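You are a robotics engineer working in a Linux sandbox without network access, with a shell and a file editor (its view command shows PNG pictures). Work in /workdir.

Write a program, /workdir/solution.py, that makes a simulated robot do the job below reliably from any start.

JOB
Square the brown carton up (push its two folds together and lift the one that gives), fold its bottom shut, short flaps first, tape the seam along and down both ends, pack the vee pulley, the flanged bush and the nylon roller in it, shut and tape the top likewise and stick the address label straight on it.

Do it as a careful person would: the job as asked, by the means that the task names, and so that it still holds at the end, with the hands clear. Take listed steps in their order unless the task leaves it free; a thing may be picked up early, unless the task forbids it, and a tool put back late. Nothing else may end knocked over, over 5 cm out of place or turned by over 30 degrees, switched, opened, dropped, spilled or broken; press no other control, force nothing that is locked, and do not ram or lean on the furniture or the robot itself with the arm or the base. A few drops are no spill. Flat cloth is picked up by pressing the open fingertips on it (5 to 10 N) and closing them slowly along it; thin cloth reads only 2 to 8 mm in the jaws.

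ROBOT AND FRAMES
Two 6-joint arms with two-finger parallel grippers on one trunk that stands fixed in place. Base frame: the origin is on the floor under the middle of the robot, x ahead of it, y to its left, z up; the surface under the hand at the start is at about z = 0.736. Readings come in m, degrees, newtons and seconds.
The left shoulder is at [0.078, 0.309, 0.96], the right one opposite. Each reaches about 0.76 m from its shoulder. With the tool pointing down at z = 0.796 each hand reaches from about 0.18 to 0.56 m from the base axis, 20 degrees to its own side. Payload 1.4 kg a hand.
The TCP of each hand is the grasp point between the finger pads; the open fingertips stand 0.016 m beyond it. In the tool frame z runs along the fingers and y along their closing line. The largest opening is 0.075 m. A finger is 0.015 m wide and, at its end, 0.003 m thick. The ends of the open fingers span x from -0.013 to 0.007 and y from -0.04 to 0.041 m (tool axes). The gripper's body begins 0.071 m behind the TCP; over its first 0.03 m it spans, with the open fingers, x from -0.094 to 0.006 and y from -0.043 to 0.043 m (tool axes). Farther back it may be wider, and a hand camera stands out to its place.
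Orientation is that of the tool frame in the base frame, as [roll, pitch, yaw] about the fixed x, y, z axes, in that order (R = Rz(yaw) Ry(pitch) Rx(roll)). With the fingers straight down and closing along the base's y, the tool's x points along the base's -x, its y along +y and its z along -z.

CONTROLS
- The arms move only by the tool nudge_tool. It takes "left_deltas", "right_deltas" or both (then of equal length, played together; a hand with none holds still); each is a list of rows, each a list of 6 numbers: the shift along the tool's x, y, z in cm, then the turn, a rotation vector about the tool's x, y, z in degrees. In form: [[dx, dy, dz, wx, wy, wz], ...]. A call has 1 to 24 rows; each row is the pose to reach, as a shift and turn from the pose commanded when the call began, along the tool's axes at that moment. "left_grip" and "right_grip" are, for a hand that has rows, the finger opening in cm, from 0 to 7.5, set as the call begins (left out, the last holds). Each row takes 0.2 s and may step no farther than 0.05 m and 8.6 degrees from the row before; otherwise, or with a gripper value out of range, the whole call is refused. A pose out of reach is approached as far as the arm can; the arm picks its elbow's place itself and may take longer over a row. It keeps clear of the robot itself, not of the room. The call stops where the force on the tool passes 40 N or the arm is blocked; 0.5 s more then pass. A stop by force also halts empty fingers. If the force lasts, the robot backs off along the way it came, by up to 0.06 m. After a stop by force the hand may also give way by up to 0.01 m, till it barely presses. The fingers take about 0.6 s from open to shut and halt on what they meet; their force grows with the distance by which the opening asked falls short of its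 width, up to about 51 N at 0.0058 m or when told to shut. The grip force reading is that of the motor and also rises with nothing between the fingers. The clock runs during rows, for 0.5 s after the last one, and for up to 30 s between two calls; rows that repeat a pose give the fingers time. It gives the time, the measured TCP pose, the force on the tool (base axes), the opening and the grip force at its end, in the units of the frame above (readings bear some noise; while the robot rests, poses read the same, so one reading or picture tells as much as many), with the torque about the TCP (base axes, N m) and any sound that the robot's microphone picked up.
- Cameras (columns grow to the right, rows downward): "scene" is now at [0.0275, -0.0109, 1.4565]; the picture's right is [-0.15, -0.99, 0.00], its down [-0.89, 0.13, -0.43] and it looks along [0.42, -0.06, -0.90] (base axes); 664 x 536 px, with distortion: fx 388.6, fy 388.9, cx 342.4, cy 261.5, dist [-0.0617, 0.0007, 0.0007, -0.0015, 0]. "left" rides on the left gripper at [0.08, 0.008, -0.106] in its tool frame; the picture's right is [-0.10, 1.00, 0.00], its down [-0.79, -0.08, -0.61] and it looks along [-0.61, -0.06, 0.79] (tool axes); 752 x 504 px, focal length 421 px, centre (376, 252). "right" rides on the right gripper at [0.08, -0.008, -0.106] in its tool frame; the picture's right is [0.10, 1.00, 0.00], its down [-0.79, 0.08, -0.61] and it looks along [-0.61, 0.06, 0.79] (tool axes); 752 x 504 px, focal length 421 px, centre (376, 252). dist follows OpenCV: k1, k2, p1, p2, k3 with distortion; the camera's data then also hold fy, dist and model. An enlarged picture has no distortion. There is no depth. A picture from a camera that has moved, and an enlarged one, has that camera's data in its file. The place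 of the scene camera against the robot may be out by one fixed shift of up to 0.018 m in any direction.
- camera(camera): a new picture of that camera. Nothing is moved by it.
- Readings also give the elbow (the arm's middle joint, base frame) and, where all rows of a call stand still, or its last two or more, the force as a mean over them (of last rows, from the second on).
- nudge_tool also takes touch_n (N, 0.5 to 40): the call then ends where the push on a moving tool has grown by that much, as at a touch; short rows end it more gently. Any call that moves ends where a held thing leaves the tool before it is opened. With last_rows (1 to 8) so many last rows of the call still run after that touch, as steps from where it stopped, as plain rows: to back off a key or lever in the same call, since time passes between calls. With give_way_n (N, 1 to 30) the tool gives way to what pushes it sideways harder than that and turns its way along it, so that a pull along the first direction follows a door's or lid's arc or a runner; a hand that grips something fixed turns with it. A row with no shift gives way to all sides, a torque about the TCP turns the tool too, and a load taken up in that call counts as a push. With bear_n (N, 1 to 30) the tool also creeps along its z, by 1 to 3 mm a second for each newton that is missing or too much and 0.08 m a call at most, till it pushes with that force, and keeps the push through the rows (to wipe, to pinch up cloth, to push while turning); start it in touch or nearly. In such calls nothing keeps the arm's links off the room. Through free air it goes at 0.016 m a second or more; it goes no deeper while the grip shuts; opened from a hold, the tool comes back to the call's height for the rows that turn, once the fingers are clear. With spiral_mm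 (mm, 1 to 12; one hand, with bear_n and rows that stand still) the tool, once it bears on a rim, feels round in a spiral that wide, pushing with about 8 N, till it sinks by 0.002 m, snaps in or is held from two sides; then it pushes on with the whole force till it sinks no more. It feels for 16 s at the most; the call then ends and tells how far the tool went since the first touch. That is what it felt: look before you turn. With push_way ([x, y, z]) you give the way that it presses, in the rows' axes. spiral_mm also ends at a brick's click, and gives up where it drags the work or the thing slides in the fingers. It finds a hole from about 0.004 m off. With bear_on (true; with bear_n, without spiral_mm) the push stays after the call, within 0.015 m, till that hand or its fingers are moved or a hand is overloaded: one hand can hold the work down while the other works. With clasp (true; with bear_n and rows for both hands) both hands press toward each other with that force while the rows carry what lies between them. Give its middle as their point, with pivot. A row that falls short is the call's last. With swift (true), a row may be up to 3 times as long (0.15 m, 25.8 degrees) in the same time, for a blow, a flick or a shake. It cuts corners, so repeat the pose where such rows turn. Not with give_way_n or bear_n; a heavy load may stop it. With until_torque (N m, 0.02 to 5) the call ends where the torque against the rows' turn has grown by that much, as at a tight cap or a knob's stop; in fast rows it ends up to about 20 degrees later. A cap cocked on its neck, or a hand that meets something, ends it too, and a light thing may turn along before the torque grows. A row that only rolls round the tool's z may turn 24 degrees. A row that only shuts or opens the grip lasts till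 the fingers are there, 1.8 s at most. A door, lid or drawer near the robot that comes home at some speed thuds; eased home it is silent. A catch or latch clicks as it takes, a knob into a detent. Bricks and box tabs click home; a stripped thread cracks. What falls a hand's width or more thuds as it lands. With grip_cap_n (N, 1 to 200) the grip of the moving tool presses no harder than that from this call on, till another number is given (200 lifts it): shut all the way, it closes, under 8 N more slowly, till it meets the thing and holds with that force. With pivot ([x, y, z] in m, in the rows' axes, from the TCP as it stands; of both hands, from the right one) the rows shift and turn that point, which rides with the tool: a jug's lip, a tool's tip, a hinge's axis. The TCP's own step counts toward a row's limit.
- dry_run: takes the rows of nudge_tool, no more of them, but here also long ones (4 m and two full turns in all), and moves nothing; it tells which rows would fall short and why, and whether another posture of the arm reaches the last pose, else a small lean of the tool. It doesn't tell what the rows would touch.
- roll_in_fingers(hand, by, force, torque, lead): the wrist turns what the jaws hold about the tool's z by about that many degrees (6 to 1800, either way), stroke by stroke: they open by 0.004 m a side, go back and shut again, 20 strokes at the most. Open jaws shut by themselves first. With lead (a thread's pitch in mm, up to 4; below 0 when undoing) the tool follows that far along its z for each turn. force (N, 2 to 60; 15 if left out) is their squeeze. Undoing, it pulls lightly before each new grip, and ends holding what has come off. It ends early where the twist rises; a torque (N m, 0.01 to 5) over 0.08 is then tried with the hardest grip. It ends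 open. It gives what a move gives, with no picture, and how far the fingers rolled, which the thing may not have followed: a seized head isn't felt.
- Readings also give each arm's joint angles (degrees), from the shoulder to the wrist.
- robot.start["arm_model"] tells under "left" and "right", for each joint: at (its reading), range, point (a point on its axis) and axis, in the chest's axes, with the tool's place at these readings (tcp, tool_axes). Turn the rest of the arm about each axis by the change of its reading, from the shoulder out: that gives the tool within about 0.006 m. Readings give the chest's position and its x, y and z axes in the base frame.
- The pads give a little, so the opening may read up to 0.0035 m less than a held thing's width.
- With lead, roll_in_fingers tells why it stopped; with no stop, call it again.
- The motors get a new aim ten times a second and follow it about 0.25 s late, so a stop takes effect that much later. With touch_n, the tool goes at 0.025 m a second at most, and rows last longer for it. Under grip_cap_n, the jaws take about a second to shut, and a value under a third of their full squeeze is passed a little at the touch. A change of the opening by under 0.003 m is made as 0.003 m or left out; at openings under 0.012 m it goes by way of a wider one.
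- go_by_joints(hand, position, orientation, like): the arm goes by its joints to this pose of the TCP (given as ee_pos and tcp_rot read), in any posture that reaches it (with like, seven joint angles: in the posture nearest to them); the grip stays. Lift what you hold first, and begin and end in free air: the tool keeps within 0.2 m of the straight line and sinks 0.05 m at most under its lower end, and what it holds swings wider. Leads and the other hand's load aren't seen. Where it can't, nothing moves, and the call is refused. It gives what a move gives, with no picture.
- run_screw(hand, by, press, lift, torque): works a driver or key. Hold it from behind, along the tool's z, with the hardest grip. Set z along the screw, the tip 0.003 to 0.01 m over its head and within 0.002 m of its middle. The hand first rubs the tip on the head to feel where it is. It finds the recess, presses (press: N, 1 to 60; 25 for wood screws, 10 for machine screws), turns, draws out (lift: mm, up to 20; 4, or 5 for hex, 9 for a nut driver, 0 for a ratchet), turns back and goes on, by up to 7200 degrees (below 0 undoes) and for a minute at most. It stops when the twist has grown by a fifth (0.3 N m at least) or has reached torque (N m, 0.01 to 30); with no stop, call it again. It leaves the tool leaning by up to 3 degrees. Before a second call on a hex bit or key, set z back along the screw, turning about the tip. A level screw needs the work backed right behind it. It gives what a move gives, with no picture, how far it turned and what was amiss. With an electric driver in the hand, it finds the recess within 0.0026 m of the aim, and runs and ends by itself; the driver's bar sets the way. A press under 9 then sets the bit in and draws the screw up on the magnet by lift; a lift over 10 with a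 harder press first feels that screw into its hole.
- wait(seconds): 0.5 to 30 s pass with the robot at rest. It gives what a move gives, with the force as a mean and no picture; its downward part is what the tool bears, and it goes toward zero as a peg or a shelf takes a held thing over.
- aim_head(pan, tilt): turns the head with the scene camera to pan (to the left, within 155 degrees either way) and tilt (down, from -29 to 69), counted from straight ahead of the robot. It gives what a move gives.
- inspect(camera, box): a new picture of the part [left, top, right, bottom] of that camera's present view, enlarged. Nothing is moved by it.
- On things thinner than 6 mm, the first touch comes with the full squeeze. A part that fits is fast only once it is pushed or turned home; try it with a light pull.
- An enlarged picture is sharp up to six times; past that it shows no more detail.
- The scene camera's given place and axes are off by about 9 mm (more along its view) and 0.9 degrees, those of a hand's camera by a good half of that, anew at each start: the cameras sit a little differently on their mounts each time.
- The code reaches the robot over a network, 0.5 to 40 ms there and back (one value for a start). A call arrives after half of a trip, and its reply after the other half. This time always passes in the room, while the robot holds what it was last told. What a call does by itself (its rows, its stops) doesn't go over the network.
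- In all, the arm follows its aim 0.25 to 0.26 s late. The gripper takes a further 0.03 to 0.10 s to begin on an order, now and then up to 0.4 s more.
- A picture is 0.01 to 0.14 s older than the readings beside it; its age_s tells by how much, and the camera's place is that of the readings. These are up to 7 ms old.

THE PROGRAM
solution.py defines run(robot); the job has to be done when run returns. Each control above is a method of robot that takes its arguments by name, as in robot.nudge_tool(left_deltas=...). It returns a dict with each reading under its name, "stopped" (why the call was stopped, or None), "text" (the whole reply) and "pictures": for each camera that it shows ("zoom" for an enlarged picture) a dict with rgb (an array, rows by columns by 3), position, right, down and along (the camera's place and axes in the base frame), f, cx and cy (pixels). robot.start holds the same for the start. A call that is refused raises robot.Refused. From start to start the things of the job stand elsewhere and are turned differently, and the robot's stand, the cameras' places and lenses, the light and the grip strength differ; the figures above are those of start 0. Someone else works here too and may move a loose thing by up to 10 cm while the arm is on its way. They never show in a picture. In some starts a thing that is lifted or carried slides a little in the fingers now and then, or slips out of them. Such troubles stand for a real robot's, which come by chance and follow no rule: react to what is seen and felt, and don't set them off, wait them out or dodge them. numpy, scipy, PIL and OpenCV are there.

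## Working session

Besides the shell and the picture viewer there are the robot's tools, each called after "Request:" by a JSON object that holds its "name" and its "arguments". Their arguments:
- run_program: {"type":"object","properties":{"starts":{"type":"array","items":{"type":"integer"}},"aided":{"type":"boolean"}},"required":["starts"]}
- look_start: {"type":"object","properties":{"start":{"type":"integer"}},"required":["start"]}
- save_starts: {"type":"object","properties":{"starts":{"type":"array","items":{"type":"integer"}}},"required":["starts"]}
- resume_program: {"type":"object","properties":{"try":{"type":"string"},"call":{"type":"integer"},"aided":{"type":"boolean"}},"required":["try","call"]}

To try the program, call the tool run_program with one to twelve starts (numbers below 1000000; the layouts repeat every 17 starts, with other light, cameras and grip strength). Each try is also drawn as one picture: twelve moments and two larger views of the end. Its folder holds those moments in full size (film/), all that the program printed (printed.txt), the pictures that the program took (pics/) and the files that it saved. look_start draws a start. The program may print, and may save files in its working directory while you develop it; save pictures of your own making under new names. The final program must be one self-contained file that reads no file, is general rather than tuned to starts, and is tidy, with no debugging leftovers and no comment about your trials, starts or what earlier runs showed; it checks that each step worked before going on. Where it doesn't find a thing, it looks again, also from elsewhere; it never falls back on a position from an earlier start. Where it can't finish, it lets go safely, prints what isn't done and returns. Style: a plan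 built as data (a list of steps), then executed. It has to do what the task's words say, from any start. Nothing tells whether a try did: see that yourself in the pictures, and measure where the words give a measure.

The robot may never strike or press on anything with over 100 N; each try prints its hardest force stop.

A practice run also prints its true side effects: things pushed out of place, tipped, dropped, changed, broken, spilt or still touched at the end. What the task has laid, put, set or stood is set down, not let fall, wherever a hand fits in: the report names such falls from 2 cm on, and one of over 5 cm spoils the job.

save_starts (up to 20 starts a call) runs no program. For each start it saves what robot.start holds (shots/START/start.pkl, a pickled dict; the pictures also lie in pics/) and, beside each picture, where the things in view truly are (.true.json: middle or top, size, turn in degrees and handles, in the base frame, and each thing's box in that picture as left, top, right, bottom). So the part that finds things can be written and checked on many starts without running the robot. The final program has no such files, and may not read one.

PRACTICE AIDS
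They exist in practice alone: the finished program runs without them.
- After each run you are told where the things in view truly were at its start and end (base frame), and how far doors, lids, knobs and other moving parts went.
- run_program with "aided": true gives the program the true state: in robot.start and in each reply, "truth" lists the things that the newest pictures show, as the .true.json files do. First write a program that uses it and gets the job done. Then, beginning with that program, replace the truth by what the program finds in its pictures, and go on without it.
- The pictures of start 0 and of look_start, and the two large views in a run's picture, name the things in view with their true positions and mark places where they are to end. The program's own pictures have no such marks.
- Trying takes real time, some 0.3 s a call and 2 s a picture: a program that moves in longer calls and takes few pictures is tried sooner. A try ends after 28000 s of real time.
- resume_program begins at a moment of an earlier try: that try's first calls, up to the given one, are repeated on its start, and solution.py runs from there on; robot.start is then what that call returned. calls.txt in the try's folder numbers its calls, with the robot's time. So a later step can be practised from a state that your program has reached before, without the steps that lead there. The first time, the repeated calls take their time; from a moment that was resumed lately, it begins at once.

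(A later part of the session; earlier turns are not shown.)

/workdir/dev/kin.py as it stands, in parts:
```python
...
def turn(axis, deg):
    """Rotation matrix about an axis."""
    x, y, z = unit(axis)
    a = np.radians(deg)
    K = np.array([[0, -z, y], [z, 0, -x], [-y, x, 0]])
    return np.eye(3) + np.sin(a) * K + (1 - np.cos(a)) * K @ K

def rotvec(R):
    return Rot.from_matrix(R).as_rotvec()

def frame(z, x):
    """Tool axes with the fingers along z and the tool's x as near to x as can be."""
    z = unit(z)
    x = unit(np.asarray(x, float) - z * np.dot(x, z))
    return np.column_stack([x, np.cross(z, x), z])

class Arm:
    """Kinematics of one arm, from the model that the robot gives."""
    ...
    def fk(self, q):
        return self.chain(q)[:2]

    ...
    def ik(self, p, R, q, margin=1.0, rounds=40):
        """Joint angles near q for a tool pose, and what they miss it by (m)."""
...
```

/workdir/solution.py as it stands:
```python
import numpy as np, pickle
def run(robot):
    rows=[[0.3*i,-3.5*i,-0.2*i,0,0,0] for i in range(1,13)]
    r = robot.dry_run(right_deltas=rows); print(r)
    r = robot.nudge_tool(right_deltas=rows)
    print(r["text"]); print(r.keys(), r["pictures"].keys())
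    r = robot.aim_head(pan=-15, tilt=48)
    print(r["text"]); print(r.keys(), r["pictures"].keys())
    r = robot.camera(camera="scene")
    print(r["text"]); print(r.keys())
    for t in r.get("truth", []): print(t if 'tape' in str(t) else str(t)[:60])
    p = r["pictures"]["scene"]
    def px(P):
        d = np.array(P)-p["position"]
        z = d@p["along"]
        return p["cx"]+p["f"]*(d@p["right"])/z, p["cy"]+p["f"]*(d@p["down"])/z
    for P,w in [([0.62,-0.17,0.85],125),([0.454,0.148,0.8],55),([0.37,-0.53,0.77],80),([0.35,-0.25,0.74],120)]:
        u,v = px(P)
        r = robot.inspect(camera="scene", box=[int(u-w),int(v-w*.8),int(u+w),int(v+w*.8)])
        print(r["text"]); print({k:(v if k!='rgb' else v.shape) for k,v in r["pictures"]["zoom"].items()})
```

```bash
cd /workdir && cat > dev/motion.py <<'EOF'
UP = np.array([0.0, 0.0, 1.0])
DOWN = frame([0, 0, -1], [-1, 0, 0])


def blend(a, b, t):
    """The pose that lies the share t of the way from pose a to pose b."""
    return a[0] + t * (b[0] - a[0]), Rot.from_rotvec(t * rotvec(b[1] @ a[1].T)).as_matrix() @ a[1]


def apart(a, b):
    """Distance (m) and angle (degrees) between two poses."""
    return np.linalg.norm(a[0] - b[0]), np.degrees(np.linalg.norm(rotvec(b[1] @ a[1].T)))


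class Hand:
    def __init__(self, name, start):
        self.name = name
        self.side = 1 if name == "left" else -1
        self.arm = Arm(start["arm_model"][name], np.array(start["chest position"]))
        self.read(start)
        self.aim = self.pose

    def read(self, reply):
        get = lambda key: np.array(reply[f"{self.name}_{key}"], float)
        self.pose = get("ee_pos"), Rot.from_euler("xyz", get("tcp_rot"), degrees=True).as_matrix()
        self.q = get("joint angles")[Arm.LIVE]
        self.force, self.torque, self.gap = get("ft_force"), get("wrist_torque"), float(get("finger_gap"))


class Rig:
    def __init__(self, robot, start):
        self.robot = robot
        self.left, self.right = Hand("left", start), Hand("right", start)
        self.last = start

    def note(self, reply):
        self.left.read(reply)
        self.right.read(reply)
        self.last = reply
        return reply

    def play(self, tracks, grips=None, **options):
        """Send lists of poses, one pose a row. Ends early on a stop."""
        n = max(len(t) for t in tracks.values())
        for first in range(0, n, 24):
            args, ends = dict(options), {}
            for hand, track in tracks.items():
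                part = [track[min(i, len(track) - 1)] for i in range(first, min(first + 24, n))]
                p0, R0 = hand.aim
                args[hand.name + "_deltas"] = [
                    np.r_[100 * R0.T @ (p - p0), np.degrees(rotvec(R0.T @ R))].tolist() for p, R in part]
                if grips and hand in grips and first == 0:
                    args[hand.name + "_grip"] = 100 * grips[hand]
                ends[hand] = part[-1]
            reply = self.note(self.robot.nudge_tool(**args))
            for hand in tracks:
                lost = reply["stopped"] or any(k.startswith(hand.name + " hand out of reach") for k in reply)
                hand.aim = hand.pose if lost else ends[hand]
            if reply["stopped"]:
                break
        return reply

    def move(self, ways, step=0.03, swing=7.0, grips=None, rest=0, **options):
        """Go through lists of poses in straight lines; the hands keep in step."""
        ways = {h: [h.aim] + (list(w) if isinstance(w, list) else [w]) for h, w in ways.items()}
        tracks = {h: [] for h in ways}
        for i in range(1, max(len(w) for w in ways.values())):
            legs = {h: (w[min(i - 1, len(w) - 1)], w[min(i, len(w) - 1)]) for h, w in ways.items()}
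            n = max(int(np.ceil(max(d / step, a / swing, 1e-6))) for d, a in (apart(*leg) for leg in legs.values()))
            for h, (a, b) in legs.items():
                tracks[h] += [blend(a, b, k / n) for k in range(1, n + 1)]
        return self.play({h: t + t[-1:] * rest for h, t in tracks.items()}, grips, **options)

    def swing(self, goals, grips=None):
        """Go to poses along straight lines in joint space."""
        spans = {}
        for h, pose in goals.items():
            q0 = h.arm.ik(*h.aim, h.q, margin=0)[0]
            q1, miss = h.arm.solve(*pose)
            if miss > 0.002:
                print("out of reach", h.name, pose[0], miss, q1)
            spans[h] = q0, q1
        for n in range(2, 200):
            tracks = {h: [h.arm.fk(q0 + (q1 - q0) * k / n) for k in range(1, n + 1)] for h, (q0, q1) in spans.items()}
            steps = [apart(a, b) for h, t in tracks.items() for a, b in zip([h.aim] + t, t)]
            if all(d < 0.04 and a < 8 for d, a in steps):
                return self.play(tracks, grips)
EOF
cat >> dev/kin.py <<'EOF'

    def solve(self, p, R, margin=1.0):
        """Joint angles for a tool pose, with the arm facing it and the elbow up."""
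        wrist = p + R @ [-0.044, 0, -0.1663] - self.point[0]
        q = [np.degrees(np.arctan2(wrist[1], wrist[0])) * self.axis[0][2], 40, 90, 0, 90, 0]
        best = None
        for roll in (0, 80, -80):
            q[5] = roll
            got = self.ik(p, R, q, margin)
            if best is None or got[1] < best[1]:
                best = got
            if best[1] < 1e-4:
                break
        return best
EOF
cat > dev/cam.py <<'EOF'
import cv2

class View:
    """A picture with its camera's data."""

    def __init__(self, pic):
        self.rgb = np.asarray(pic["rgb"]) if "rgb" in pic else None
        self.pos = np.array(pic["position"], float)
        self.axes = Rot.from_matrix(np.column_stack([pic["right"], pic["down"], pic["along"]])).as_matrix()
        self.K = np.array([[pic["f"], 0, pic["cx"]], [0, pic.get("fy", pic["f"]), pic["cy"]], [0, 0, 1.0]])
        self.dist = np.array(pic.get("dist", np.zeros(5)), float)

    def pixel(self, points):
        points = np.asarray(points, float)
        c = (points.reshape(-1, 3) - self.pos) @ self.axes
        x, y = c[:, 0] / c[:, 2], c[:, 1] / c[:, 2]
        k1, k2, p1, p2, k3 = self.dist
        r2 = np.minimum(x * x + y * y, 3.0)
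        k = 1 + r2 * (k1 + r2 * (k2 + r2 * k3))
        u = x * k + 2 * p1 * x * y + p2 * (r2 + 2 * x * x)
        v = y * k + p1 * (r2 + 2 * y * y) + 2 * p2 * x * y
        out = np.column_stack([self.K[0, 0] * u + self.K[0, 2], self.K[1, 1] * v + self.K[1, 2]])
        out[c[:, 2] <= 0.005] = -1e4
        return out.reshape(points.shape[:-1] + (2,))

    def ray(self, pixels):
        pixels = np.asarray(pixels, float)
        xy = cv2.undistortPoints(pixels.reshape(-1, 1, 2), self.K, self.dist).reshape(-1, 2)
        return (np.column_stack([xy, np.ones(len(xy))]) @ self.axes.T).reshape(pixels.shape[:-1] + (3,))

    def at_height(self, pixels, z):
        d = self.ray(pixels)
        return self.pos + d * ((z - self.pos[2]) / d[..., 2:])
EOF
cat > dev/devtools.py <<'EOF'
import pickle, json, time
np.set_printoptions(precision=4, suppress=True, linewidth=170)
STD = set("stopped text clock truth pictures".split()) | {"chest position", "chest axes", "head pan, tilt"} | {
    f"{h}_{k}" for h in ("left", "right") for k in ("ee_pos", "tcp_rot", "ft_force", "wrist_torque", "finger_gap", "gripper_force", "joint angles", "elbow")}
ARM_MODEL0 = pickle.loads(bytes.fromhex("@@MODEL@@"))

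class Spy:
    """Logs all calls (development only)."""
    def __init__(self, robot, base=0):
        self._r, self.log, self.Refused, self.n = robot, [], robot.Refused, base
        self.start = dict(robot.start)
        self.start.setdefault("arm_model", ARM_MODEL0)
        self.truth = {}
        self._take(self.start)
    def _take(self, r):
        if r.get("truth"):
            self.fresh = {t["name"]: t for t in r["truth"]}
            self.truth.update(self.fresh)
    def __getattr__(self, name):
        def call(**kw):
            self.n += 1
            r = getattr(self._r, name)(**kw)
            self._take(r)
            self.log.append((self.n, name, kw, {k: v for k, v in r.items() if k not in ("pictures", "text")}))
            extra = {k: v for k, v in r.items() if k not in STD and "joints allow" not in k}
            if name not in ("inspect", "camera") and (extra or r["stopped"]):
                print(f"  [{self.n}] {name} stopped={r['stopped']} {extra}"[:420])
            return r
        return call
    def save(self):
        pickle.dump(self.log, open("log.pkl", "wb"))

def show(rig, tag="", hands="lr"):
    for h in (rig.left, rig.right):
        if h.name[0] in hands:
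            print(f"[{rig.robot.n}] {tag} {h.name[0]} p={h.pose[0].round(3)} err={(1000*(h.pose[0]-h.aim[0])).round(1)} rot={np.degrees(rotvec(h.pose[1]@h.aim[1].T)).round(1)} F={h.force} gap={h.gap}")

def zoom(rig, cam, view, P, size):
    u, v = view.pixel(P)
    H, W = view.rgb.shape[:2]
    w = size / 2 * view.K[0, 0] / ((np.array(P) - view.pos) @ view.axes[:, 2]); w = min(w, W / 2); h = w * H / W
    u, v = np.clip(u, w, W - w), np.clip(v, h, H - h)
    return View(rig.robot.inspect(camera=cam, box=[int(u - w), int(v - h), int(u + w), int(v + h)])["pictures"]["zoom"])

def shot(rig, cam):
    return View(rig.robot.camera(camera=cam)["pictures"][cam])

def carton_state(rig):
    T = rig.robot.fresh
    s = " ".join(f"{''.join(w[0] for w in n.split()[2:])}={t['now']:.0f}" for n, t in sorted(T.items()) if "now" in t and "carton" in n)
    c = T.get("brown carton")
    return s + (f" c={c['centre']} yaw={c['yaw']} tilt={c['tilt']}" if c else "")

def run(robot):
    spy = Spy(robot, globals().get("BASE", 0))
    try:
        main(spy)
    finally:
        spy.save()
EOF
cat > dev/mk.py <<'EOF'
#!/usr/bin/env python3
import sys,pickle
model=pickle.dumps(pickle.load(open('/workdir/shots/0/start.pkl','rb'))['arm_model']).hex()
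src=''
for f in ['kin','motion','cam','devtools']+sys.argv[1:]:
    src+=open(f'/workdir/dev/{f}.py').read().replace('@@MODEL@@',model)+'\n\n'
open('/workdir/solution.py','w').write(src)
compile(src,'solution.py','exec')
EOF
cat > dev/tile.py <<'EOF'
#!/usr/bin/env python3
"""tile.py RUN [cols] [scale] [call numbers or a-b ...] -> my/a.png"""
import sys,glob,os,re
from PIL import Image,ImageDraw
run=sorted(glob.glob(f'/workdir/runs/{int(sys.argv[1]):03d}_*'))[0] if sys.argv[1]!='last' else sorted(glob.glob('/workdir/runs/*'),key=lambda s:int(os.path.basename(s).split('_')[0]))[-1]
cols=int(sys.argv[2]);sc=float(sys.argv[3])
fs=sorted(glob.glob(run+'/pics/*.png'),key=lambda f:int(os.path.basename(f).split('_')[0]))
num=lambda f:int(os.path.basename(f).split('_')[0])
sel=[]
for a in sys.argv[4:]:
    if '-' in a: x,y=map(int,a.split('-')); sel+=[f for f in fs if x<=num(f)<=y]
    else: sel+=[f for f in fs if num(f)==int(a)]
if len(sys.argv)<=4: sel=[f for f in fs if num(f)>0]
ims=[Image.open(f) for f in sel]
w=int(max(i.size[0] for i in ims)*sc);h=int(max(i.size[1] for i in ims)*sc)
W=Image.new('RGB',(w*min(cols,len(ims)),h*((len(ims)+cols-1)//cols)))
for j,(f,im) in enumerate(zip(sel,ims)):
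    im=im.resize((int(im.size[0]*sc),int(im.size[1]*sc)),Image.LANCZOS)
    d=ImageDraw.Draw(im);d.rectangle([0,0,62,12],fill='black');d.text((1,0),os.path.basename(f)[:-4],fill='yellow')
    W.paste(im,((j%cols)*w,(j//cols)*h))
W.save('/workdir/my/a.png');print(run,len(sel),W.size)
EOF
chmod +x dev/*.py
cat > dev/e1.py <<'EOF'
def main(robot):
    rig = Rig(robot, robot.start); L, R = rig.left, rig.right
    rig.note(robot.aim_head(pan=-15, tilt=55))
    sv = shot(rig, "scene")
    gun = np.array([0.5, -0.58, 0.765])
    rig.swing({R: (np.array([0.47, -0.57, 0.86]), DOWN), L: (np.array([0.45, 0.0, 1.05]), frame([0.3, -1, 0], [-1, 0, -0.3]))}); show(rig)
    v = shot(rig, "right"); zoom(rig, "right", v, gun, 0.2)
    zoom(rig, "scene", sv, [0.42, 0.1, 1.05], 0.4)
    rig.swing({R: (np.array([0.49, -0.58, 0.85]), turn([0,1,0],30)@DOWN), L: (np.array([0.45, 0.0, 1.05]), frame([0.3, -1, 0], [0.6, 0, -1]))}, grips={L: 0}); show(rig)
    v = shot(rig, "right"); zoom(rig, "right", v, gun, 0.2)
    zoom(rig, "scene", sv, [0.42, 0.1, 1.05], 0.4)
    rig.swing({R: (np.array([0.48, -0.56, 0.84]), turn([1,0,0],25)@turn([0,0,1],75)@DOWN), L: (np.array([0.3, 0.4, 1.0]), DOWN)}); show(rig)
    v = shot(rig, "right"); zoom(rig, "right", v, gun, 0.2)
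    rig.swing({R: (np.array([0.54, -0.53, 0.84]), turn([1,0,0],-15)@turn([0,0,1],-100)@DOWN)}); show(rig)
    v = shot(rig, "right"); zoom(rig, "right", v, gun, 0.2)
    rig.swing({R: (np.array([0.283, -0.1765, 1.0]), DOWN)}); show(rig)
EOF
dev/mk.py e1
```

```text
(no output)
```

Request:
{"name": "run_program", "arguments": {"starts": [0]}}

```text
start 0: the program ran to its end; ended at 22 s after 17 calls; force stops 0; side effects: none; picture: runs/004_start0/film.png
truly, at the start (base frame, m): brown carton middle [0.361, -0.171, 0.738], turned -105.0 degrees; vee pulley middle [0.318, 0.02, 0.75], turned -1.0 degrees; brown carton inside top [0.32, -0.159, 0.814], turned -105.0 degrees; flanged bush middle [0.392, 0.043, 0.751], turned -118.0 degrees; nylon roller middle [0.286, 0.132, 0.752], turned 162.0 degrees; address label middle [0.454, 0.148, 0.811], turned -85.0 degrees; brown carton left bottom flap middle [0.289, -0.12, 0.744], turned to 0.0 degrees (shut 90.0, open 0.0); brown carton front bottom flap middle [0.278, -0.148, 0.738], turned to 0.0 degrees (shut 90.0, open 0.0); brown carton left wall middle [0.369, -0.142, 0.744], turned to 2.0 degrees (shut 90.0, open 0.0); top nut middle [0.36, 0.481, 0.743], turned 87.0 degrees; brown carton back bottom flap middle [0.238, -0.292, 0.747], turned to 0.0 degrees (shut 90.0, open 0.0); brown carton back wall middle [0.321, -0.315, 0.747], turned to 178.0 degrees (shut 90.0, open 0.0); die spring middle [0.463, 0.437, 0.761], turned -93.0 degrees; brown carton left top flap middle [0.448, -0.164, 0.744], turned to 0.0 degrees (shut 90.0, open 0.0); brown carton front top flap middle [0.444, -0.194, 0.738], turned to 0.0 degrees (shut 90.0, open 0.0); brown carton back top flap middle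 [0.404, -0.338, 0.747], turned to 0.0 degrees (shut 90.0, open 0.0)
truly, at the end (base frame, m): brown carton middle [0.361, -0.171, 0.738], turned -105.0 degrees; vee pulley middle [0.318, 0.02, 0.75], turned -1.0 degrees; brown carton inside top [0.32, -0.159, 0.814], turned -105.0 degrees; flanged bush middle [0.392, 0.043, 0.751], turned -118.0 degrees; nylon roller middle [0.286, 0.132, 0.752], turned 162.0 degrees; address label middle [0.454, 0.148, 0.811], turned -85.0 degrees; brown carton left bottom flap middle [0.289, -0.12, 0.744], turned to 0.0 degrees (shut 90.0, open 0.0); brown carton front bottom flap middle [0.278, -0.148, 0.738], turned to 0.0 degrees (shut 90.0, open 0.0); brown carton left wall middle [0.369, -0.142, 0.744], turned to 2.0 degrees (shut 90.0, open 0.0); top nut middle [0.36, 0.481, 0.743], turned 87.0 degrees; brown carton back bottom flap middle [0.238, -0.292, 0.747], turned to 0.0 degrees (shut 90.0, open 0.0); die spring middle [0.463, 0.437, 0.761], turned -93.0 degrees; brown carton back wall middle [0.321, -0.315, 0.747], turned to 178.0 degrees (shut 90.0, open 0.0); brown carton left top flap middle [0.448, -0.164, 0.744], turned to 0.0 degrees (shut 90.0, open 0.0); brown carton front top flap middle [0.444, -0.194, 0.738], turned to 0.0 degrees (shut 90.0, open 0.0); brown carton back top flap middle [0.404, -0.338, 0.747], turned to 0.0 degrees (shut 90.0, open 0.0)
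truly, parts that move: brown carton left bottom flap turns from 90 (shut) to 0 (open) degrees: 0 at the start, 0 to 0 on the way, 0 at the end; brown carton front bottom flap turns from 90 (shut) to 0 (open) degrees: 0 at the start, 0 to 0 on the way, 0 at the end; brown carton left wall turns from 90 (shut) to 0 (open) degrees: 2 at the start, 2 to 2 on the way, 2 at the end; brown carton back bottom flap turns from 90 (shut) to 0 (open) degrees: 0 at the start, 0 to 0 on the way, 0 at the end; brown carton back wall turns from 90 (shut) to 0 (open) degrees: 178 at the start, 178 to 178 on the way, 178 at the end; brown carton left top flap turns from 90 (shut) to 0 (open) degrees: 0 at the start, 0 to 0 on the way, 0 at the end; brown carton front top flap turns from 90 (shut) to 0 (open) degrees: 0 at the start, 0 to 0 on the way, 0 at the end; brown carton back top flap turns from 90 (shut) to 0 (open) degrees: 0 at the start, 0 to 0 on the way, 0 at the end
out of reach right [ 0.47 -0.57  0.86] 0.011528104236855456 [-30.7157  79.7919   3.      87.      89.9998 -30.7244]
[3]  l p=[0.453 0.002 1.058] err=[3.1 2.5 7.7] rot=[-0.2 -1.   0.8] F=[ 0.9 -0.7  1.1] gap=0.075
[3]  r p=[ 0.495 -0.584  0.855] err=[-0.4  0.9  1.2] rot=[-0.1  0.1 -0.3] F=[ 5.1 -2.9 -0.3] gap=0.075
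out of reach right [ 0.49 -0.58  0.85] 0.09782964728376126 [-26.4985  81.5042   9.6907  87.     104.0495 -27.0643]
[7]  l p=[0.452 0.    1.047] err=[ 2.5  0.4 -2.9] rot=[-0.1  0.7 -0.1] F=[ 2.  -0.6  0. ] gap=0.0
[7]  r p=[ 0.476 -0.576  0.823] err=[-0.5 -1.   0.4] rot=[ 0.4 -0.2  0.3] F=[ 3.2 -1.4  0.9] gap=0.075
out of reach right [ 0.48 -0.56  0.84] 0.05030372512609345 [ -34.0246   81.6356    3.       87.       69.4736 -111.476 ]
[11]  l p=[0.301 0.398 0.994] err=[ 0.9 -1.9 -6. ] rot=[-0.8  0.8 -0.5] F=[ 0.4 -0.1 -1. ] gap=0.0
[11]  r p=[ 0.541 -0.601  0.832] err=[ -3.2   1.7 -10.3] rot=[ 0.4  1.2 -0.4] F=[-2.5  3.1 -1.5] gap=0.075
[14]  l p=[0.301 0.398 0.994] err=[ 1.1 -1.9 -6.1] rot=[-0.8  0.8 -0.5] F=[-0.3  0.1 -1.2] gap=0.0
[14]  r p=[ 0.538 -0.53   0.835] err=[-1.7 -0.5 -4.6] rot=[0.6 0.2 0.3] F=[-6.4  2.  -1.1] gap=0.075
[17]  l p=[0.301 0.398 0.994] err=[ 1.1 -1.9 -6.1] rot=[-0.8  0.8 -0.5] F=[ 0.7 -0.2 -0.5] gap=0.0
[17]  r p=[ 0.289 -0.176  0.998] err=[ 6.2  0.4 -1.9] rot=[-0.3 -0.6 -0.7] F=[3.8 0.7 1.9] gap=0.075
```

```bash
cd /workdir && dev/tile.py last 3 0.85 5 9 13 16 6 10
```

```text
/workdir/runs/004_start0 5 (1917, 910)
```

View /workdir/my/a.png

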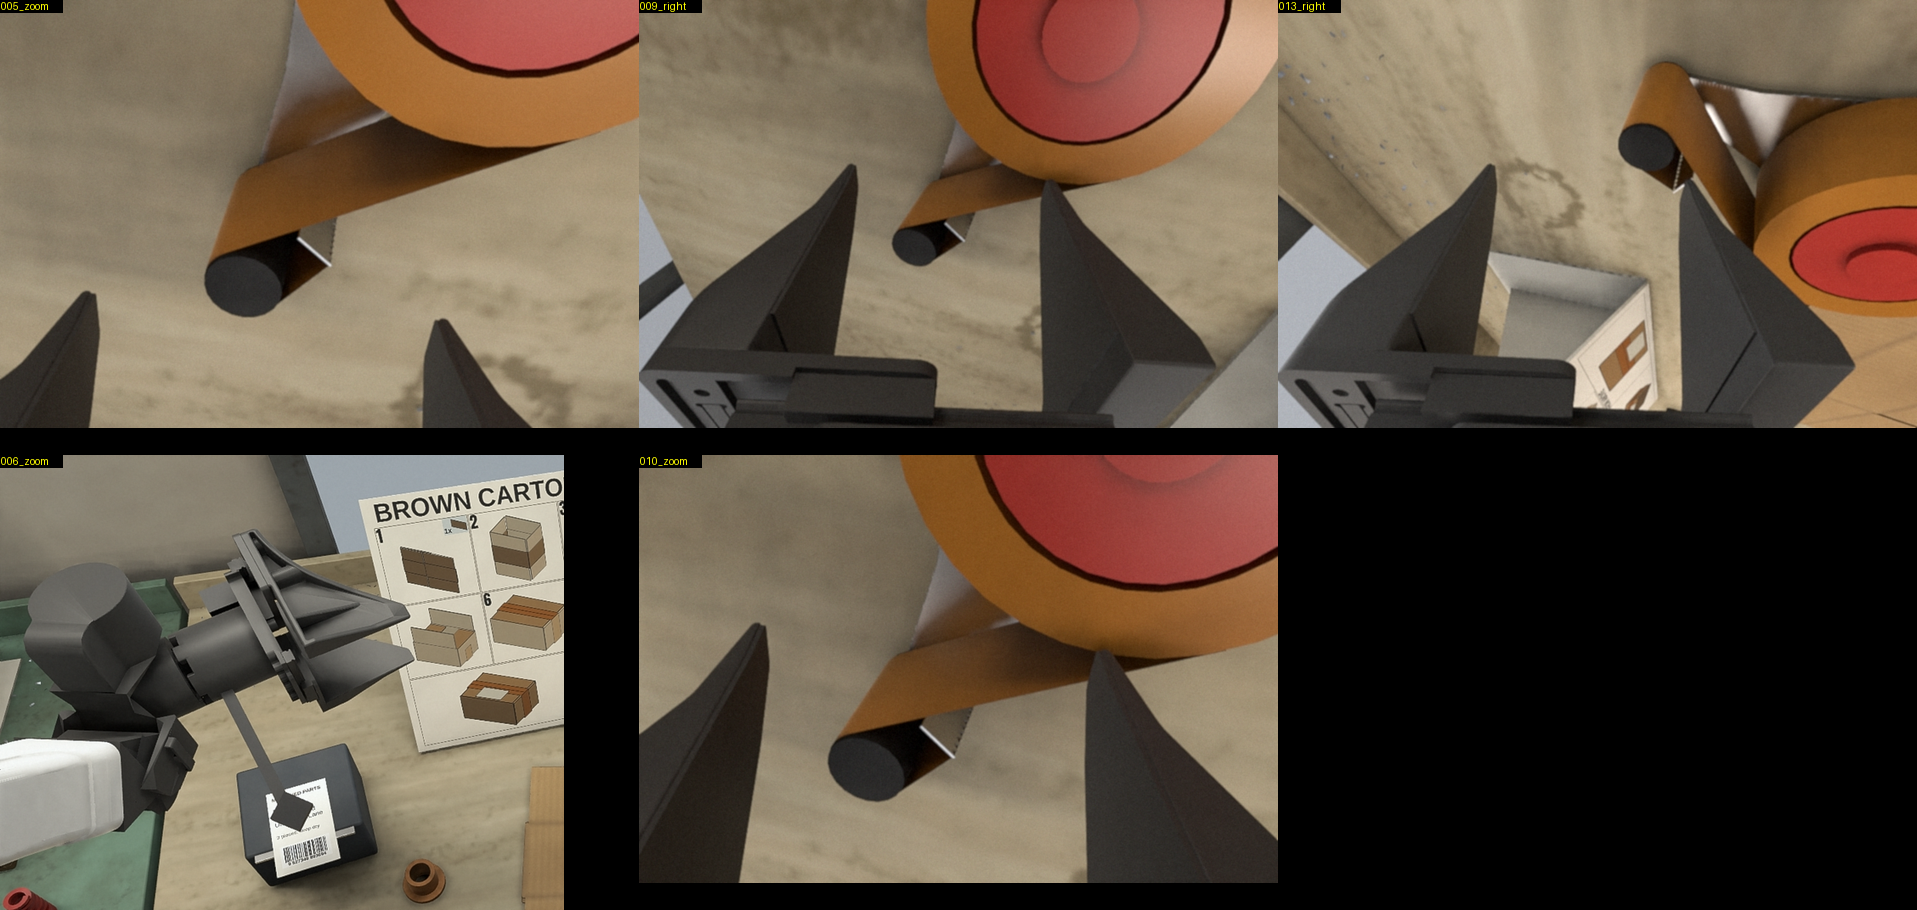

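```bash
cd /workdir && ls runs/004_start0/pics/*.png | xargs -n1 basename | tr '\n' ' '; cat runs/004_start0/calls.txt | tr '\n' ';'; dev/tile.py last 3 0.85 11 14 18
```

```text
000_left.png 000_right.png 000_scene.png 002_scene.png 004_right.png 005_zoom.png 006_zoom.png 009_right.png 010_zoom.png 011_zoom.png 013_right.png 014_zoom.png 017_right.png 018_zoom.png 1 1.2 s aim_head;2 1.2 s camera;3 5.2 s nudge_tool;4 5.2 s camera;5 5.2 s inspect;6 5.2 s inspect;7 8.6 s nudge_tool;8 8.6 s camera;9 8.6 s inspect;10 8.6 s inspect;11 12.7 s nudge_tool;12 12.7 s camera;13 12.8 s inspect;14 18.0 s nudge_tool;15 18.0 s camera;16 18.1 s inspect;17 21.6 s nudge_tool;/workdir/runs/004_start0 3 (1917, 455)
```

View /workdir/my/a.png

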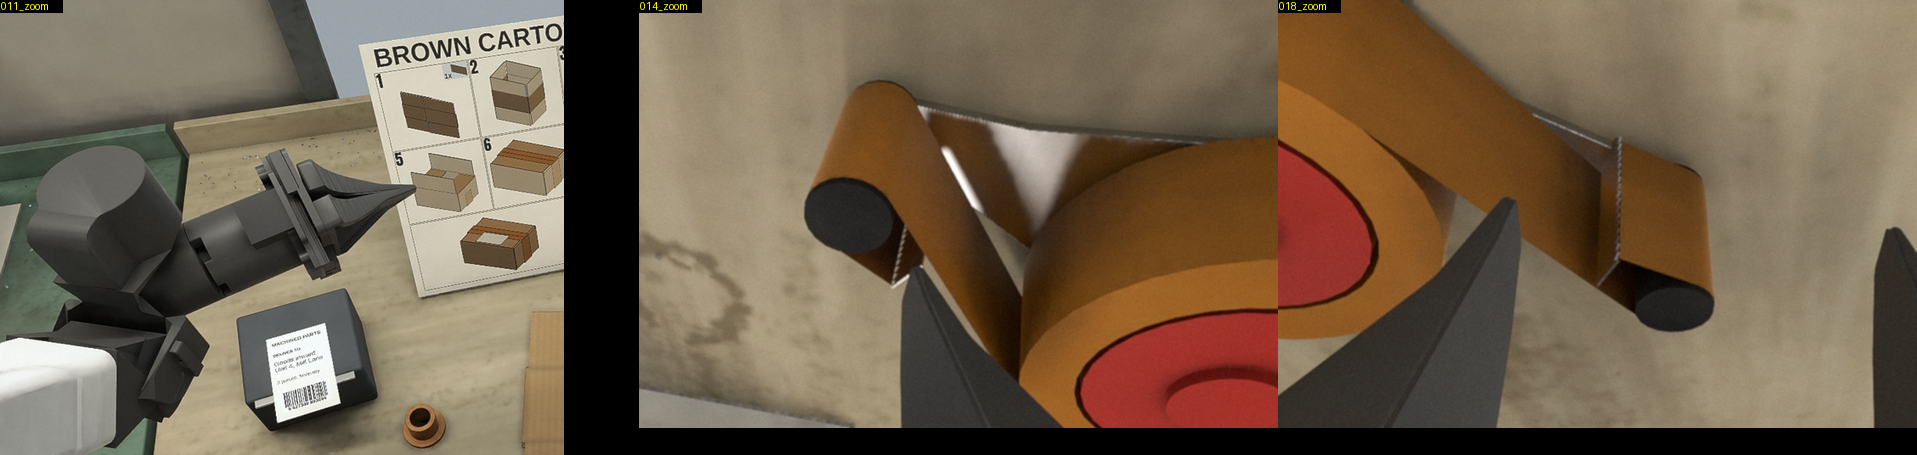

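```bash
cd /workdir && cat > dev/off.py <<'EOF'
import sys,json,glob,pickle,os
for f in ['kin','motion','cam']: exec(open(f'/workdir/dev/{f}.py').read())
from PIL import Image
np.set_printoptions(precision=4,suppress=True,linewidth=170)
def load(path):
    d=json.load(open(path.replace('.png','.json'))); d['rgb']=np.array(Image.open(path).convert('RGB')); return View(d)
def rundir(n): return sorted(glob.glob(f'/workdir/runs/{int(n):03d}_*'))[0]
def ortho(v,c,z,half,res,grid=0.01):
    n=int(2*half/res); a=(np.arange(n)-n/2)*res
    X,Y=np.meshgrid(c[0]-a,c[1]-a,indexing='ij')
    uv=v.pixel(np.dstack([X,Y,np.full_like(X,z)])).astype(np.float32)
    im=cv2.remap(v.rgb,uv[...,0],uv[...,1],cv2.INTER_CUBIC)
    if grid:
        for k in range(-60,61):
            i=int(round(n/2-k*grid/res))
            if 0<=i<n:
                w=0.6 if k%5==0 else 0.2
                im[i]=im[i]*(1-w)+w*np.array([0,255,255]); im[:,i]=im[:,i]*(1-w)+w*np.array([0,255,255])
    return im
def save(im,name='a'): Image.fromarray(im).save(f'/workdir/my/{name}.png')
_d=pickle.load(open('/workdir/shots/0/start.pkl','rb'))
AL=Arm(_d['arm_model']['left'],np.array(_d['chest position'])); AR=Arm(_d['arm_model']['right'],np.array(_d['chest position']))
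def truth(s):
    T={}
    for c in ['scene','left','right']:
        for t in json.load(open(f'/workdir/shots/{s}/pics/000_{c}.true.json'))['things']: T.setdefault(t['name'],t)
    return T
EOF
python3 - <<'EOF'
exec(open('/workdir/dev/off.py').read())
a=ortho(load('/workdir/runs/003_start0/pics/007_zoom.png'),[0.387,-0.553],0.790,0.17,0.0005)
b=ortho(load('/workdir/runs/004_start0/pics/004_right.png'),[0.487,-0.553],0.790,0.085,0.00025)
c=ortho(load('/workdir/runs/004_start0/pics/017_right.png'),[0.487,-0.553],0.790,0.085,0.00025)
save(np.hstack([a,b,c]))
EOF
```

```text
(no output)
```

View /workdir/my/a.png

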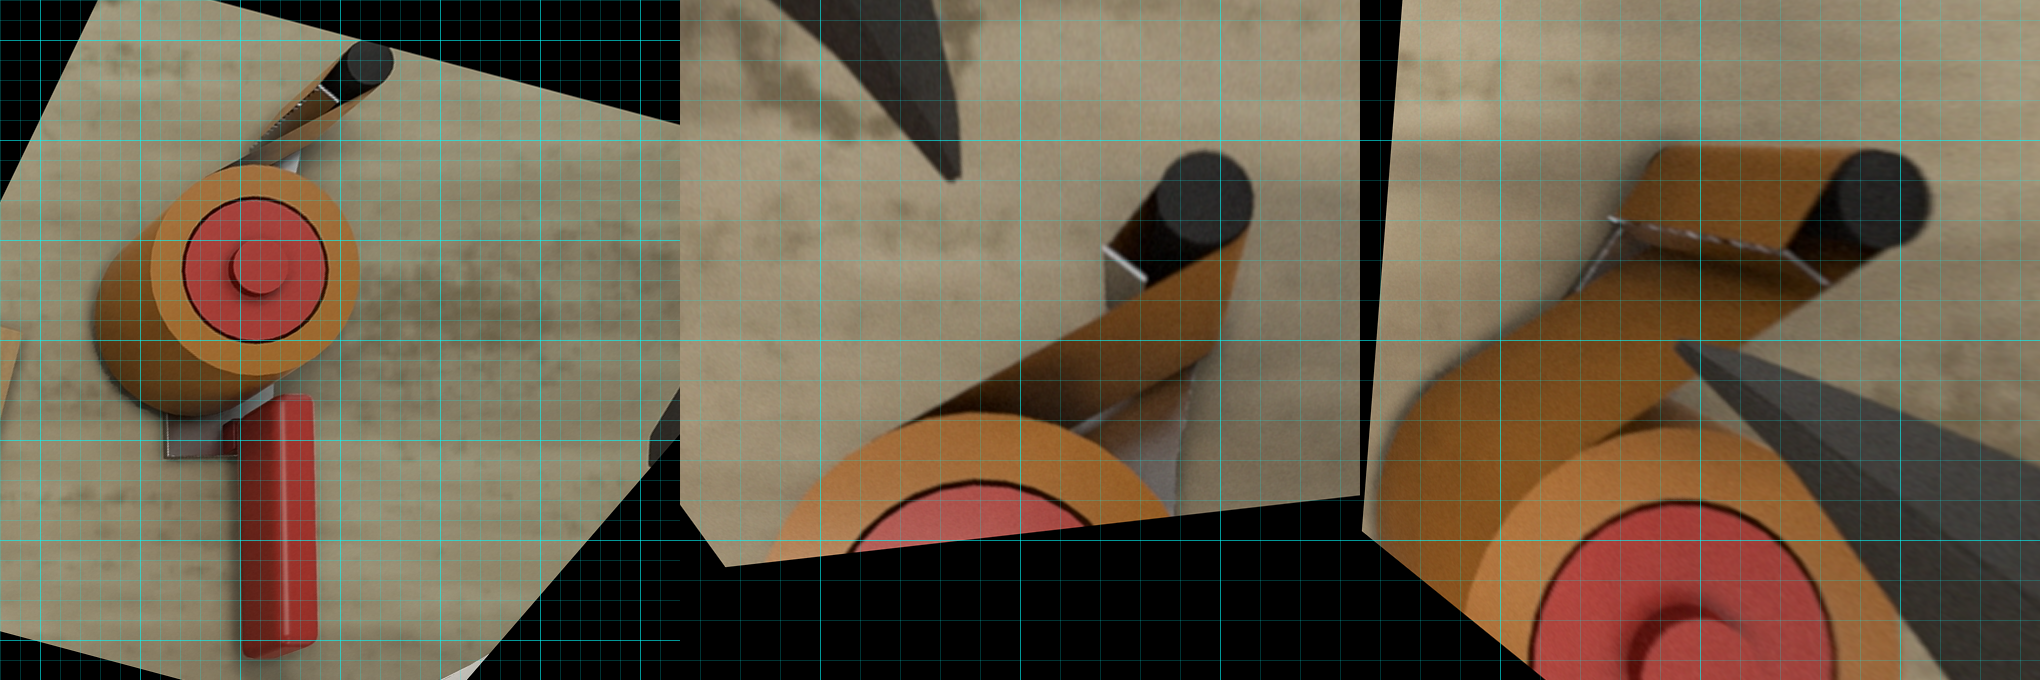

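```bash
cd /workdir && python3 - <<'EOF'
import re
s=open('dev/devtools.py').read()
s=s.replace('''            self._take(r)
            self.log''','''            self._take(r)
            for cam, pic in r.get("pictures", {}).items():
                if name in ("camera", "inspect"):
                    stem = f"p{self.n:04d}_{kw['camera'][0]}{'z' if cam == 'zoom' else ''}"
                    cv2.imwrite(stem + ".png", np.asarray(pic["rgb"])[..., ::-1], [cv2.IMWRITE_PNG_COMPRESSION, 1])
                    json.dump({k: np.asarray(v).tolist() for k, v in pic.items() if k != "rgb"}, open(stem + ".json", "w"))
            self.log''')
open('dev/devtools.py','w').write(s)
s=open('dev/tile.py').read()
s=s.replace("fs=sorted(glob.glob(run+'/pics/*.png'),key=lambda f:int(os.path.basename(f).split('_')[0]))","fs=sorted(glob.glob(run+'/**/p[0-9]*.png',recursive=True))").replace("num=lambda f:int(os.path.basename(f).split('_')[0])","num=lambda f:int(os.path.basename(f)[1:5])")
open('dev/tile.py','w').write(s)
EOF
cat > dev/e2.py <<'EOF'
def main(robot):
    rig = Rig(robot, robot.start); L, R = rig.left, rig.right
    T = robot.truth["brown carton"]
    c = np.array(T["centre"]); zt = T["foot_top_z"][0]; c[2] = zt
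    u = turn(UP, T["yaw"])[:, 0]; w = np.cross(UP, u)
    rig.note(robot.aim_head(pan=-25, tilt=58))
    sv = shot(rig, "scene")
    def tip(P, R): return P - R[:, 2] * 0.016, R
    def lean(d, deg): return frame(d * np.sin(np.radians(deg)) - UP * np.cos(np.radians(deg)), -w)
    RL, RR = lean(u, 30), lean(-u, 15)
    A = c - 0.105 * u; B = c + 0.105 * u
    rig.swing({L: tip(A - 0.02 * u + 0.12 * UP, RL), R: tip(B + 0.175 * u + 0.12 * UP, RR)}, grips={L: 0, R: 0}); show(rig)
    rig.move({L: tip(A - 0.02 * u + 0.02 * UP, RL), R: tip(B + 0.175 * u + 0.02 * UP, RR)}); show(rig)
    for dz in (0.005, -0.005, -0.015):
        rig.move({L: tip(A - 0.02 * u + dz * UP, RL), R: tip(B + 0.175 * u + dz * UP, RR)}, step=0.005); show(rig)
    zoom(rig, "scene", sv, B - 0.03 * u + 0.05 * UP, 0.5)
    rig.move({L: tip(A + 0.005 * u - 0.003 * UP, RL), R: tip(B + 0.15 * u - 0.00 * UP, RR)}, step=0.005); show(rig)
    zoom(rig, "scene", sv, B - 0.03 * u + 0.05 * UP, 0.5); print(carton_state(rig))
    for a in (0, 10, 25, 45, 70, 90):
        P = B + 0.135 * (u * np.cos(np.radians(a)) + UP * np.sin(np.radians(a)))
        rig.move({L: tip(A + 0.005 * u - 0.003 * UP, lean(u, 30 + a / 6)), R: tip(P, lean(-u, 15 - a / 6))}, step=0.008); show(rig, a)
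        zoom(rig, "scene", sv, B - 0.03 * u + 0.05 * UP, 0.5); print(carton_state(rig))
EOF
dev/mk.py e2
```

```text
(no output)
```

Request:
{"name": "run_program", "arguments": {"starts": [0], "aided": true}}

```text
start 0: the program ran to its end; ended at 21 s after 22 calls; force stops 0; side effects: pk carton right is still touched; pk carton left is still touched; picture: runs/005_start0/film.png
truly, at the start (base frame, m): brown carton middle [0.361, -0.171, 0.738], turned -105.0 degrees; vee pulley middle [0.318, 0.02, 0.75], turned -1.0 degrees; brown carton inside top [0.32, -0.159, 0.814], turned -105.0 degrees; flanged bush middle [0.392, 0.043, 0.751], turned -118.0 degrees; nylon roller middle [0.286, 0.132, 0.752], turned 162.0 degrees; address label middle [0.454, 0.148, 0.811], turned -85.0 degrees; brown carton left bottom flap middle [0.289, -0.12, 0.744], turned to 0.0 degrees (shut 90.0, open 0.0); brown carton front bottom flap middle [0.278, -0.148, 0.738], turned to 0.0 degrees (shut 90.0, open 0.0); brown carton left wall middle [0.369, -0.142, 0.744], turned to 2.0 degrees (shut 90.0, open 0.0); top nut middle [0.36, 0.481, 0.743], turned 87.0 degrees; brown carton back bottom flap middle [0.238, -0.292, 0.747], turned to 0.0 degrees (shut 90.0, open 0.0); brown carton back wall middle [0.321, -0.315, 0.747], turned to 178.0 degrees (shut 90.0, open 0.0); die spring middle [0.463, 0.437, 0.761], turned -93.0 degrees; brown carton left top flap middle [0.448, -0.164, 0.744], turned to 0.0 degrees (shut 90.0, open 0.0); brown carton front top flap middle [0.444, -0.194, 0.738], turned to 0.0 degrees (shut 90.0, open 0.0); brown carton back top flap middle [0.404, -0.338, 0.747], turned to 0.0 degrees (shut 90.0, open 0.0)
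truly, at the end (base frame, m): brown carton middle [0.362, -0.157, 0.739], turned -109.0 degrees; vee pulley middle [0.318, 0.02, 0.75], turned -1.0 degrees; flanged bush middle [0.392, 0.043, 0.751], turned -118.0 degrees; nylon roller middle [0.286, 0.132, 0.752], turned 162.0 degrees; address label middle [0.454, 0.148, 0.811], turned -85.0 degrees; brown carton left wall middle [0.393, -0.068, 0.816], turned to 81.3 degrees (shut 90.0, open 0.0); brown carton right wall middle [0.324, -0.27, 0.813], turned to 81.3 degrees (shut 90.0, open 0.0); brown carton left bottom flap middle [0.315, -0.041, 0.816], turned to 0.0 degrees (shut 90.0, open 0.0); brown carton right top flap middle [0.402, -0.296, 0.813], turned to -0.0 degrees (shut 90.0, open 0.0); brown carton left top flap middle [0.471, -0.094, 0.816], turned to 0.0 degrees (shut 90.0, open 0.0); brown carton back wall middle [0.354, -0.18, 0.89], turned to 98.7 degrees (shut 90.0, open 0.0); brown carton right bottom flap middle [0.246, -0.243, 0.813], turned to -0.0 degrees (shut 90.0, open 0.0); brown carton back top flap middle [0.436, -0.208, 0.89], turned to 0.0 degrees (shut 90.0, open 0.0); brown carton front bottom flap middle [0.28, -0.129, 0.739], turned to 0.3 degrees (shut 90.0, open 0.0); brown carton back bottom flap middle [0.273, -0.152, 0.89], turned to 0.0 degrees (shut 90.0, open 0.0); label feeder middle [0.487, 0.151, 0.773], turned -85.0 degrees
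truly, parts that move: brown carton left bottom flap turns from 90 (shut) to 0 (open) degrees: 0 at the start, 0 to 0 on the way, 0 at the end; brown carton front bottom flap turns from 90 (shut) to 0 (open) degrees: 0 at the start, 0 to 0.3 on the way, 0.3 at the end; brown carton left wall turns from 90 (shut) to 0 (open) degrees: 2 at the start, 2 to 81.3 on the way, 81.3 at the end; brown carton back bottom flap turns from 90 (shut) to 0 (open) degrees: 0 at the start, 0 to 0 on the way, 0 at the end; brown carton back wall turns from 90 (shut) to 0 (open) degrees: 178 at the start, 98.7 to 178 on the way, 98.7 at the end; brown carton left top flap turns from 90 (shut) to 0 (open) degrees: 0 at the start, 0 to 0 on the way, 0 at the end; brown carton front top flap turns from 90 (shut) to 0 (open) degrees: 0 at the start, 0 to 0.3 on the way, 0.3 at the end; brown carton back top flap turns from 90 (shut) to 0 (open) degrees: 0 at the start, 0 to 0 on the way, 0 at the end
0
[6]  l p=[ 0.4   -0.044  0.754] err=[ 5.1 -1.3  8.6] rot=[-0.2 -1.   0.1] F=[ 2.1 -1.7  0.4] gap=0.0
[6]  r p=[ 0.288 -0.448  0.754] err=[ 0.8 -2.9  7.3] rot=[-0.7 -0.  -0.1] F=[-1.6  0.7  6.9] gap=0.0
[7]  l p=[ 0.4   -0.044  0.752] err=[ 4.9 -1.7 16.6] rot=[-0.3 -0.8  0.1] F=[-0.3  0.8  3.8] gap=0.0
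[7]  r p=[ 0.289 -0.448  0.754] err=[ 1.1 -2.7 17. ] rot=[-0.7 -0.  -0.1] F=[-3.1 -1.4 12.5] gap=0.0
[9]  l p=[ 0.389 -0.064  0.754] err=[-0.2  3.   6.6] rot=[-0.1  0.1  0. ] F=[-0.6  1.6  0.7] gap=0.0
[9]  r p=[ 0.293 -0.437  0.754] err=[ -0.8 -15.8   2.2] rot=[-3.2  0.5  0.6] F=[ 0.9 -2.7 -1.3] gap=0.0
bbf=0 btf=0 bw=178 fbf=0 ftf=0 lbf=0 ltf=0 lw=2 c=[0.361, -0.171, 0.738] yaw=-105.0 tilt=0
[11] 0 l p=[ 0.389 -0.064  0.753] err=[-0.4  2.9  6.4] rot=[-0.1  0.1  0. ] F=[-3.4  1.9  2.4] gap=0.0
[11] 0 r p=[ 0.298 -0.427  0.753] err=[ -0.  -20.4   1.8] rot=[-3.9  0.3  0.5] F=[-0.6 -5.9  4.2] gap=0.0
bbf=0 btf=0 bw=178 fbf=0 ftf=0 lbf=0 ltf=0 lw=2 c=[0.361, -0.171, 0.738] yaw=-105.0 tilt=0
[13] 10 l p=[ 0.389 -0.063  0.753] err=[0.3 3.2 6. ] rot=[0.8 0.1 0.1] F=[0.4 0.6 0.7] gap=0.0
[13] 10 r p=[ 0.299 -0.415  0.77 ] err=[  0.7 -10.3  -5.4] rot=[-1.7 -0.1  0.5] F=[ 0.3 -3.8 -2.2] gap=0.0
bbf=0 btf=0 bw=178 fbf=0 ftf=0 lbf=0 ltf=0 lw=2 c=[0.361, -0.17, 0.742] yaw=-106.0 tilt=2
[15] 25 l p=[ 0.39  -0.063  0.752] err=[0.5 3.  5.8] rot=[0.3 0.8 0.5] F=[2.1 1.3 3. ] gap=0.0
[15] 25 r p=[ 0.299 -0.41   0.802] err=[ -2.1 -16.3  -6.9] rot=[-3.1 -0.   0.8] F=[ 0.7 -5.1 -1.9] gap=0.0
bbf=0 btf=0 bw=178 fbf=-0 ftf=0 lbf=0 ltf=0 lw=2 c=[0.361, -0.169, 0.752] yaw=-106.0 tilt=8
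[17] 45 l p=[ 0.392 -0.059  0.752] err=[2.7 6.1 6. ] rot=[1.2 0.6 0.6] F=[1.8 3.2 1.5] gap=0.0
[17] 45 r p=[ 0.305 -0.397  0.843] err=[ -3.7 -30.8  -4.7] rot=[-7.1  1.   0.7] F=[-1.8 -6.5  0.3] gap=0.0
bbf=0 btf=0 bw=178 fbf=-0 ftf=0 lbf=0 ltf=0 lw=2 c=[0.364, -0.163, 0.764] yaw=-106.0 tilt=14
[19] 70 l p=[ 0.397 -0.052  0.751] err=[ 7.  12.6  6.1] rot=[1.8 0.4 1. ] F=[5.7 3.6 4.1] gap=0.0
[19] 70 r p=[ 0.305 -0.374  0.882] err=[-16.6 -55.9   3.5] rot=[-13.2   4.1   1.7] F=[ -3.5 -13.9   3.2] gap=0.0
bbf=0 btf=0 bw=178 fbf=-0 ftf=-0 lbf=0 ltf=0 lw=2 c=[0.367, -0.152, 0.775] yaw=-107.0 tilt=21
[21] 90 l p=[ 0.397 -0.05   0.75 ] err=[ 6.9 13.6  5.7] rot=[2.3 0.2 1.3] F=[-1.9  5.5  3.3] gap=0.0
[21] 90 r p=[ 0.323 -0.287  0.891] err=[-10.8 -14.2   3.9] rot=[-3.5  1.9  0.4] F=[-2.7 -2.8  2.1] gap=0.0
bbf=0 btf=0 bw=99 fbf=0 ftf=0 lbf=0 ltf=0 lw=81 rbf=-0 rw=81 c=[0.362, -0.157, 0.739] yaw=-109.0 tilt=1
```

```bash
cd /workdir; dev/tile.py last 4 0.6 3-100; head -14 runs/005*/printed.txt
```

```text
/workdir/runs/005_start0 8 (1592, 642)
[3]  l p=[ 0.393 -0.038  0.873] err=[-2.4  4.5  3.1] rot=[ 0.6  0.  -0.1] F=[-5.6  2.6 -0.5] gap=0.0
[3]  r p=[ 0.288 -0.446  0.875] err=[ 0.4 -0.1  3.8] rot=[-0.7 -0.  -0.1] F=[-1.3  0.9  0.6] gap=0.0
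[4]  l p=[ 0.4   -0.043  0.779] err=[ 4.5 -0.8  9.1] rot=[-0.  -0.9  0.1] F=[-0.6  0.3  1.5] gap=0.0
[4]  r p=[ 0.288 -0.448  0.776] err=[ 0.5 -2.4  4.5] rot=[-0.8 -0.1 -0.2] F=[0.  0.3 1.7] gap=0.0
[5]  l p=[ 0.4   -0.043  0.763] err=[ 4.6 -0.7  8.3] rot=[-0.  -0.9  0.1] F=[ 1.3 -0.8  1.1] gap=0.0
[5]  r p=[ 0.288 -0.448  0.762] err=[ 0.6 -2.4  5. ] rot=[-0.7 -0.  -0.1] F=[-0.3 -0.3  2. ] gap=0.0
[6]  l p=[ 0.4   -0.044  0.754] err=[ 5.1 -1.3  8.6] rot=[-0.2 -1.   0.1] F=[ 2.1 -1.7  0.4] gap=0.0
[6]  r p=[ 0.288 -0.448  0.754] err=[ 0.8 -2.9  7.3] rot=[-0.7 -0.  -0.1] F=[-1.6  0.7  6.9] gap=0.0
[7]  l p=[ 0.4   -0.044  0.752] err=[ 4.9 -1.7 16.6] rot=[-0.3 -0.8  0.1] F=[-0.3  0.8  3.8] gap=0.0
[7]  r p=[ 0.289 -0.448  0.754] err=[ 1.1 -2.7 17. ] rot=[-0.7 -0.  -0.1] F=[-3.1 -1.4 12.5] gap=0.0
[9]  l p=[ 0.389 -0.064  0.754] err=[-0.2  3.   6.6] rot=[-0.1  0.1  0. ] F=[-0.6  1.6  0.7] gap=0.0
[9]  r p=[ 0.293 -0.437  0.754] err=[ -0.8 -15.8   2.2] rot=[-3.2  0.5  0.6] F=[ 0.9 -2.7 -1.3] gap=0.0
bbf=0 btf=0 bw=178 fbf=0 ftf=0 lbf=0 ltf=0 lw=2 c=[0.361, -0.171, 0.738] yaw=-105.0 tilt=0
[11] 0 l p=[ 0.389 -0.064  0.753] err=[-0.4  2.9  6.4] rot=[-0.1  0.1  0. ] F=[-3.4  1.9  2.4] gap=0.0
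```

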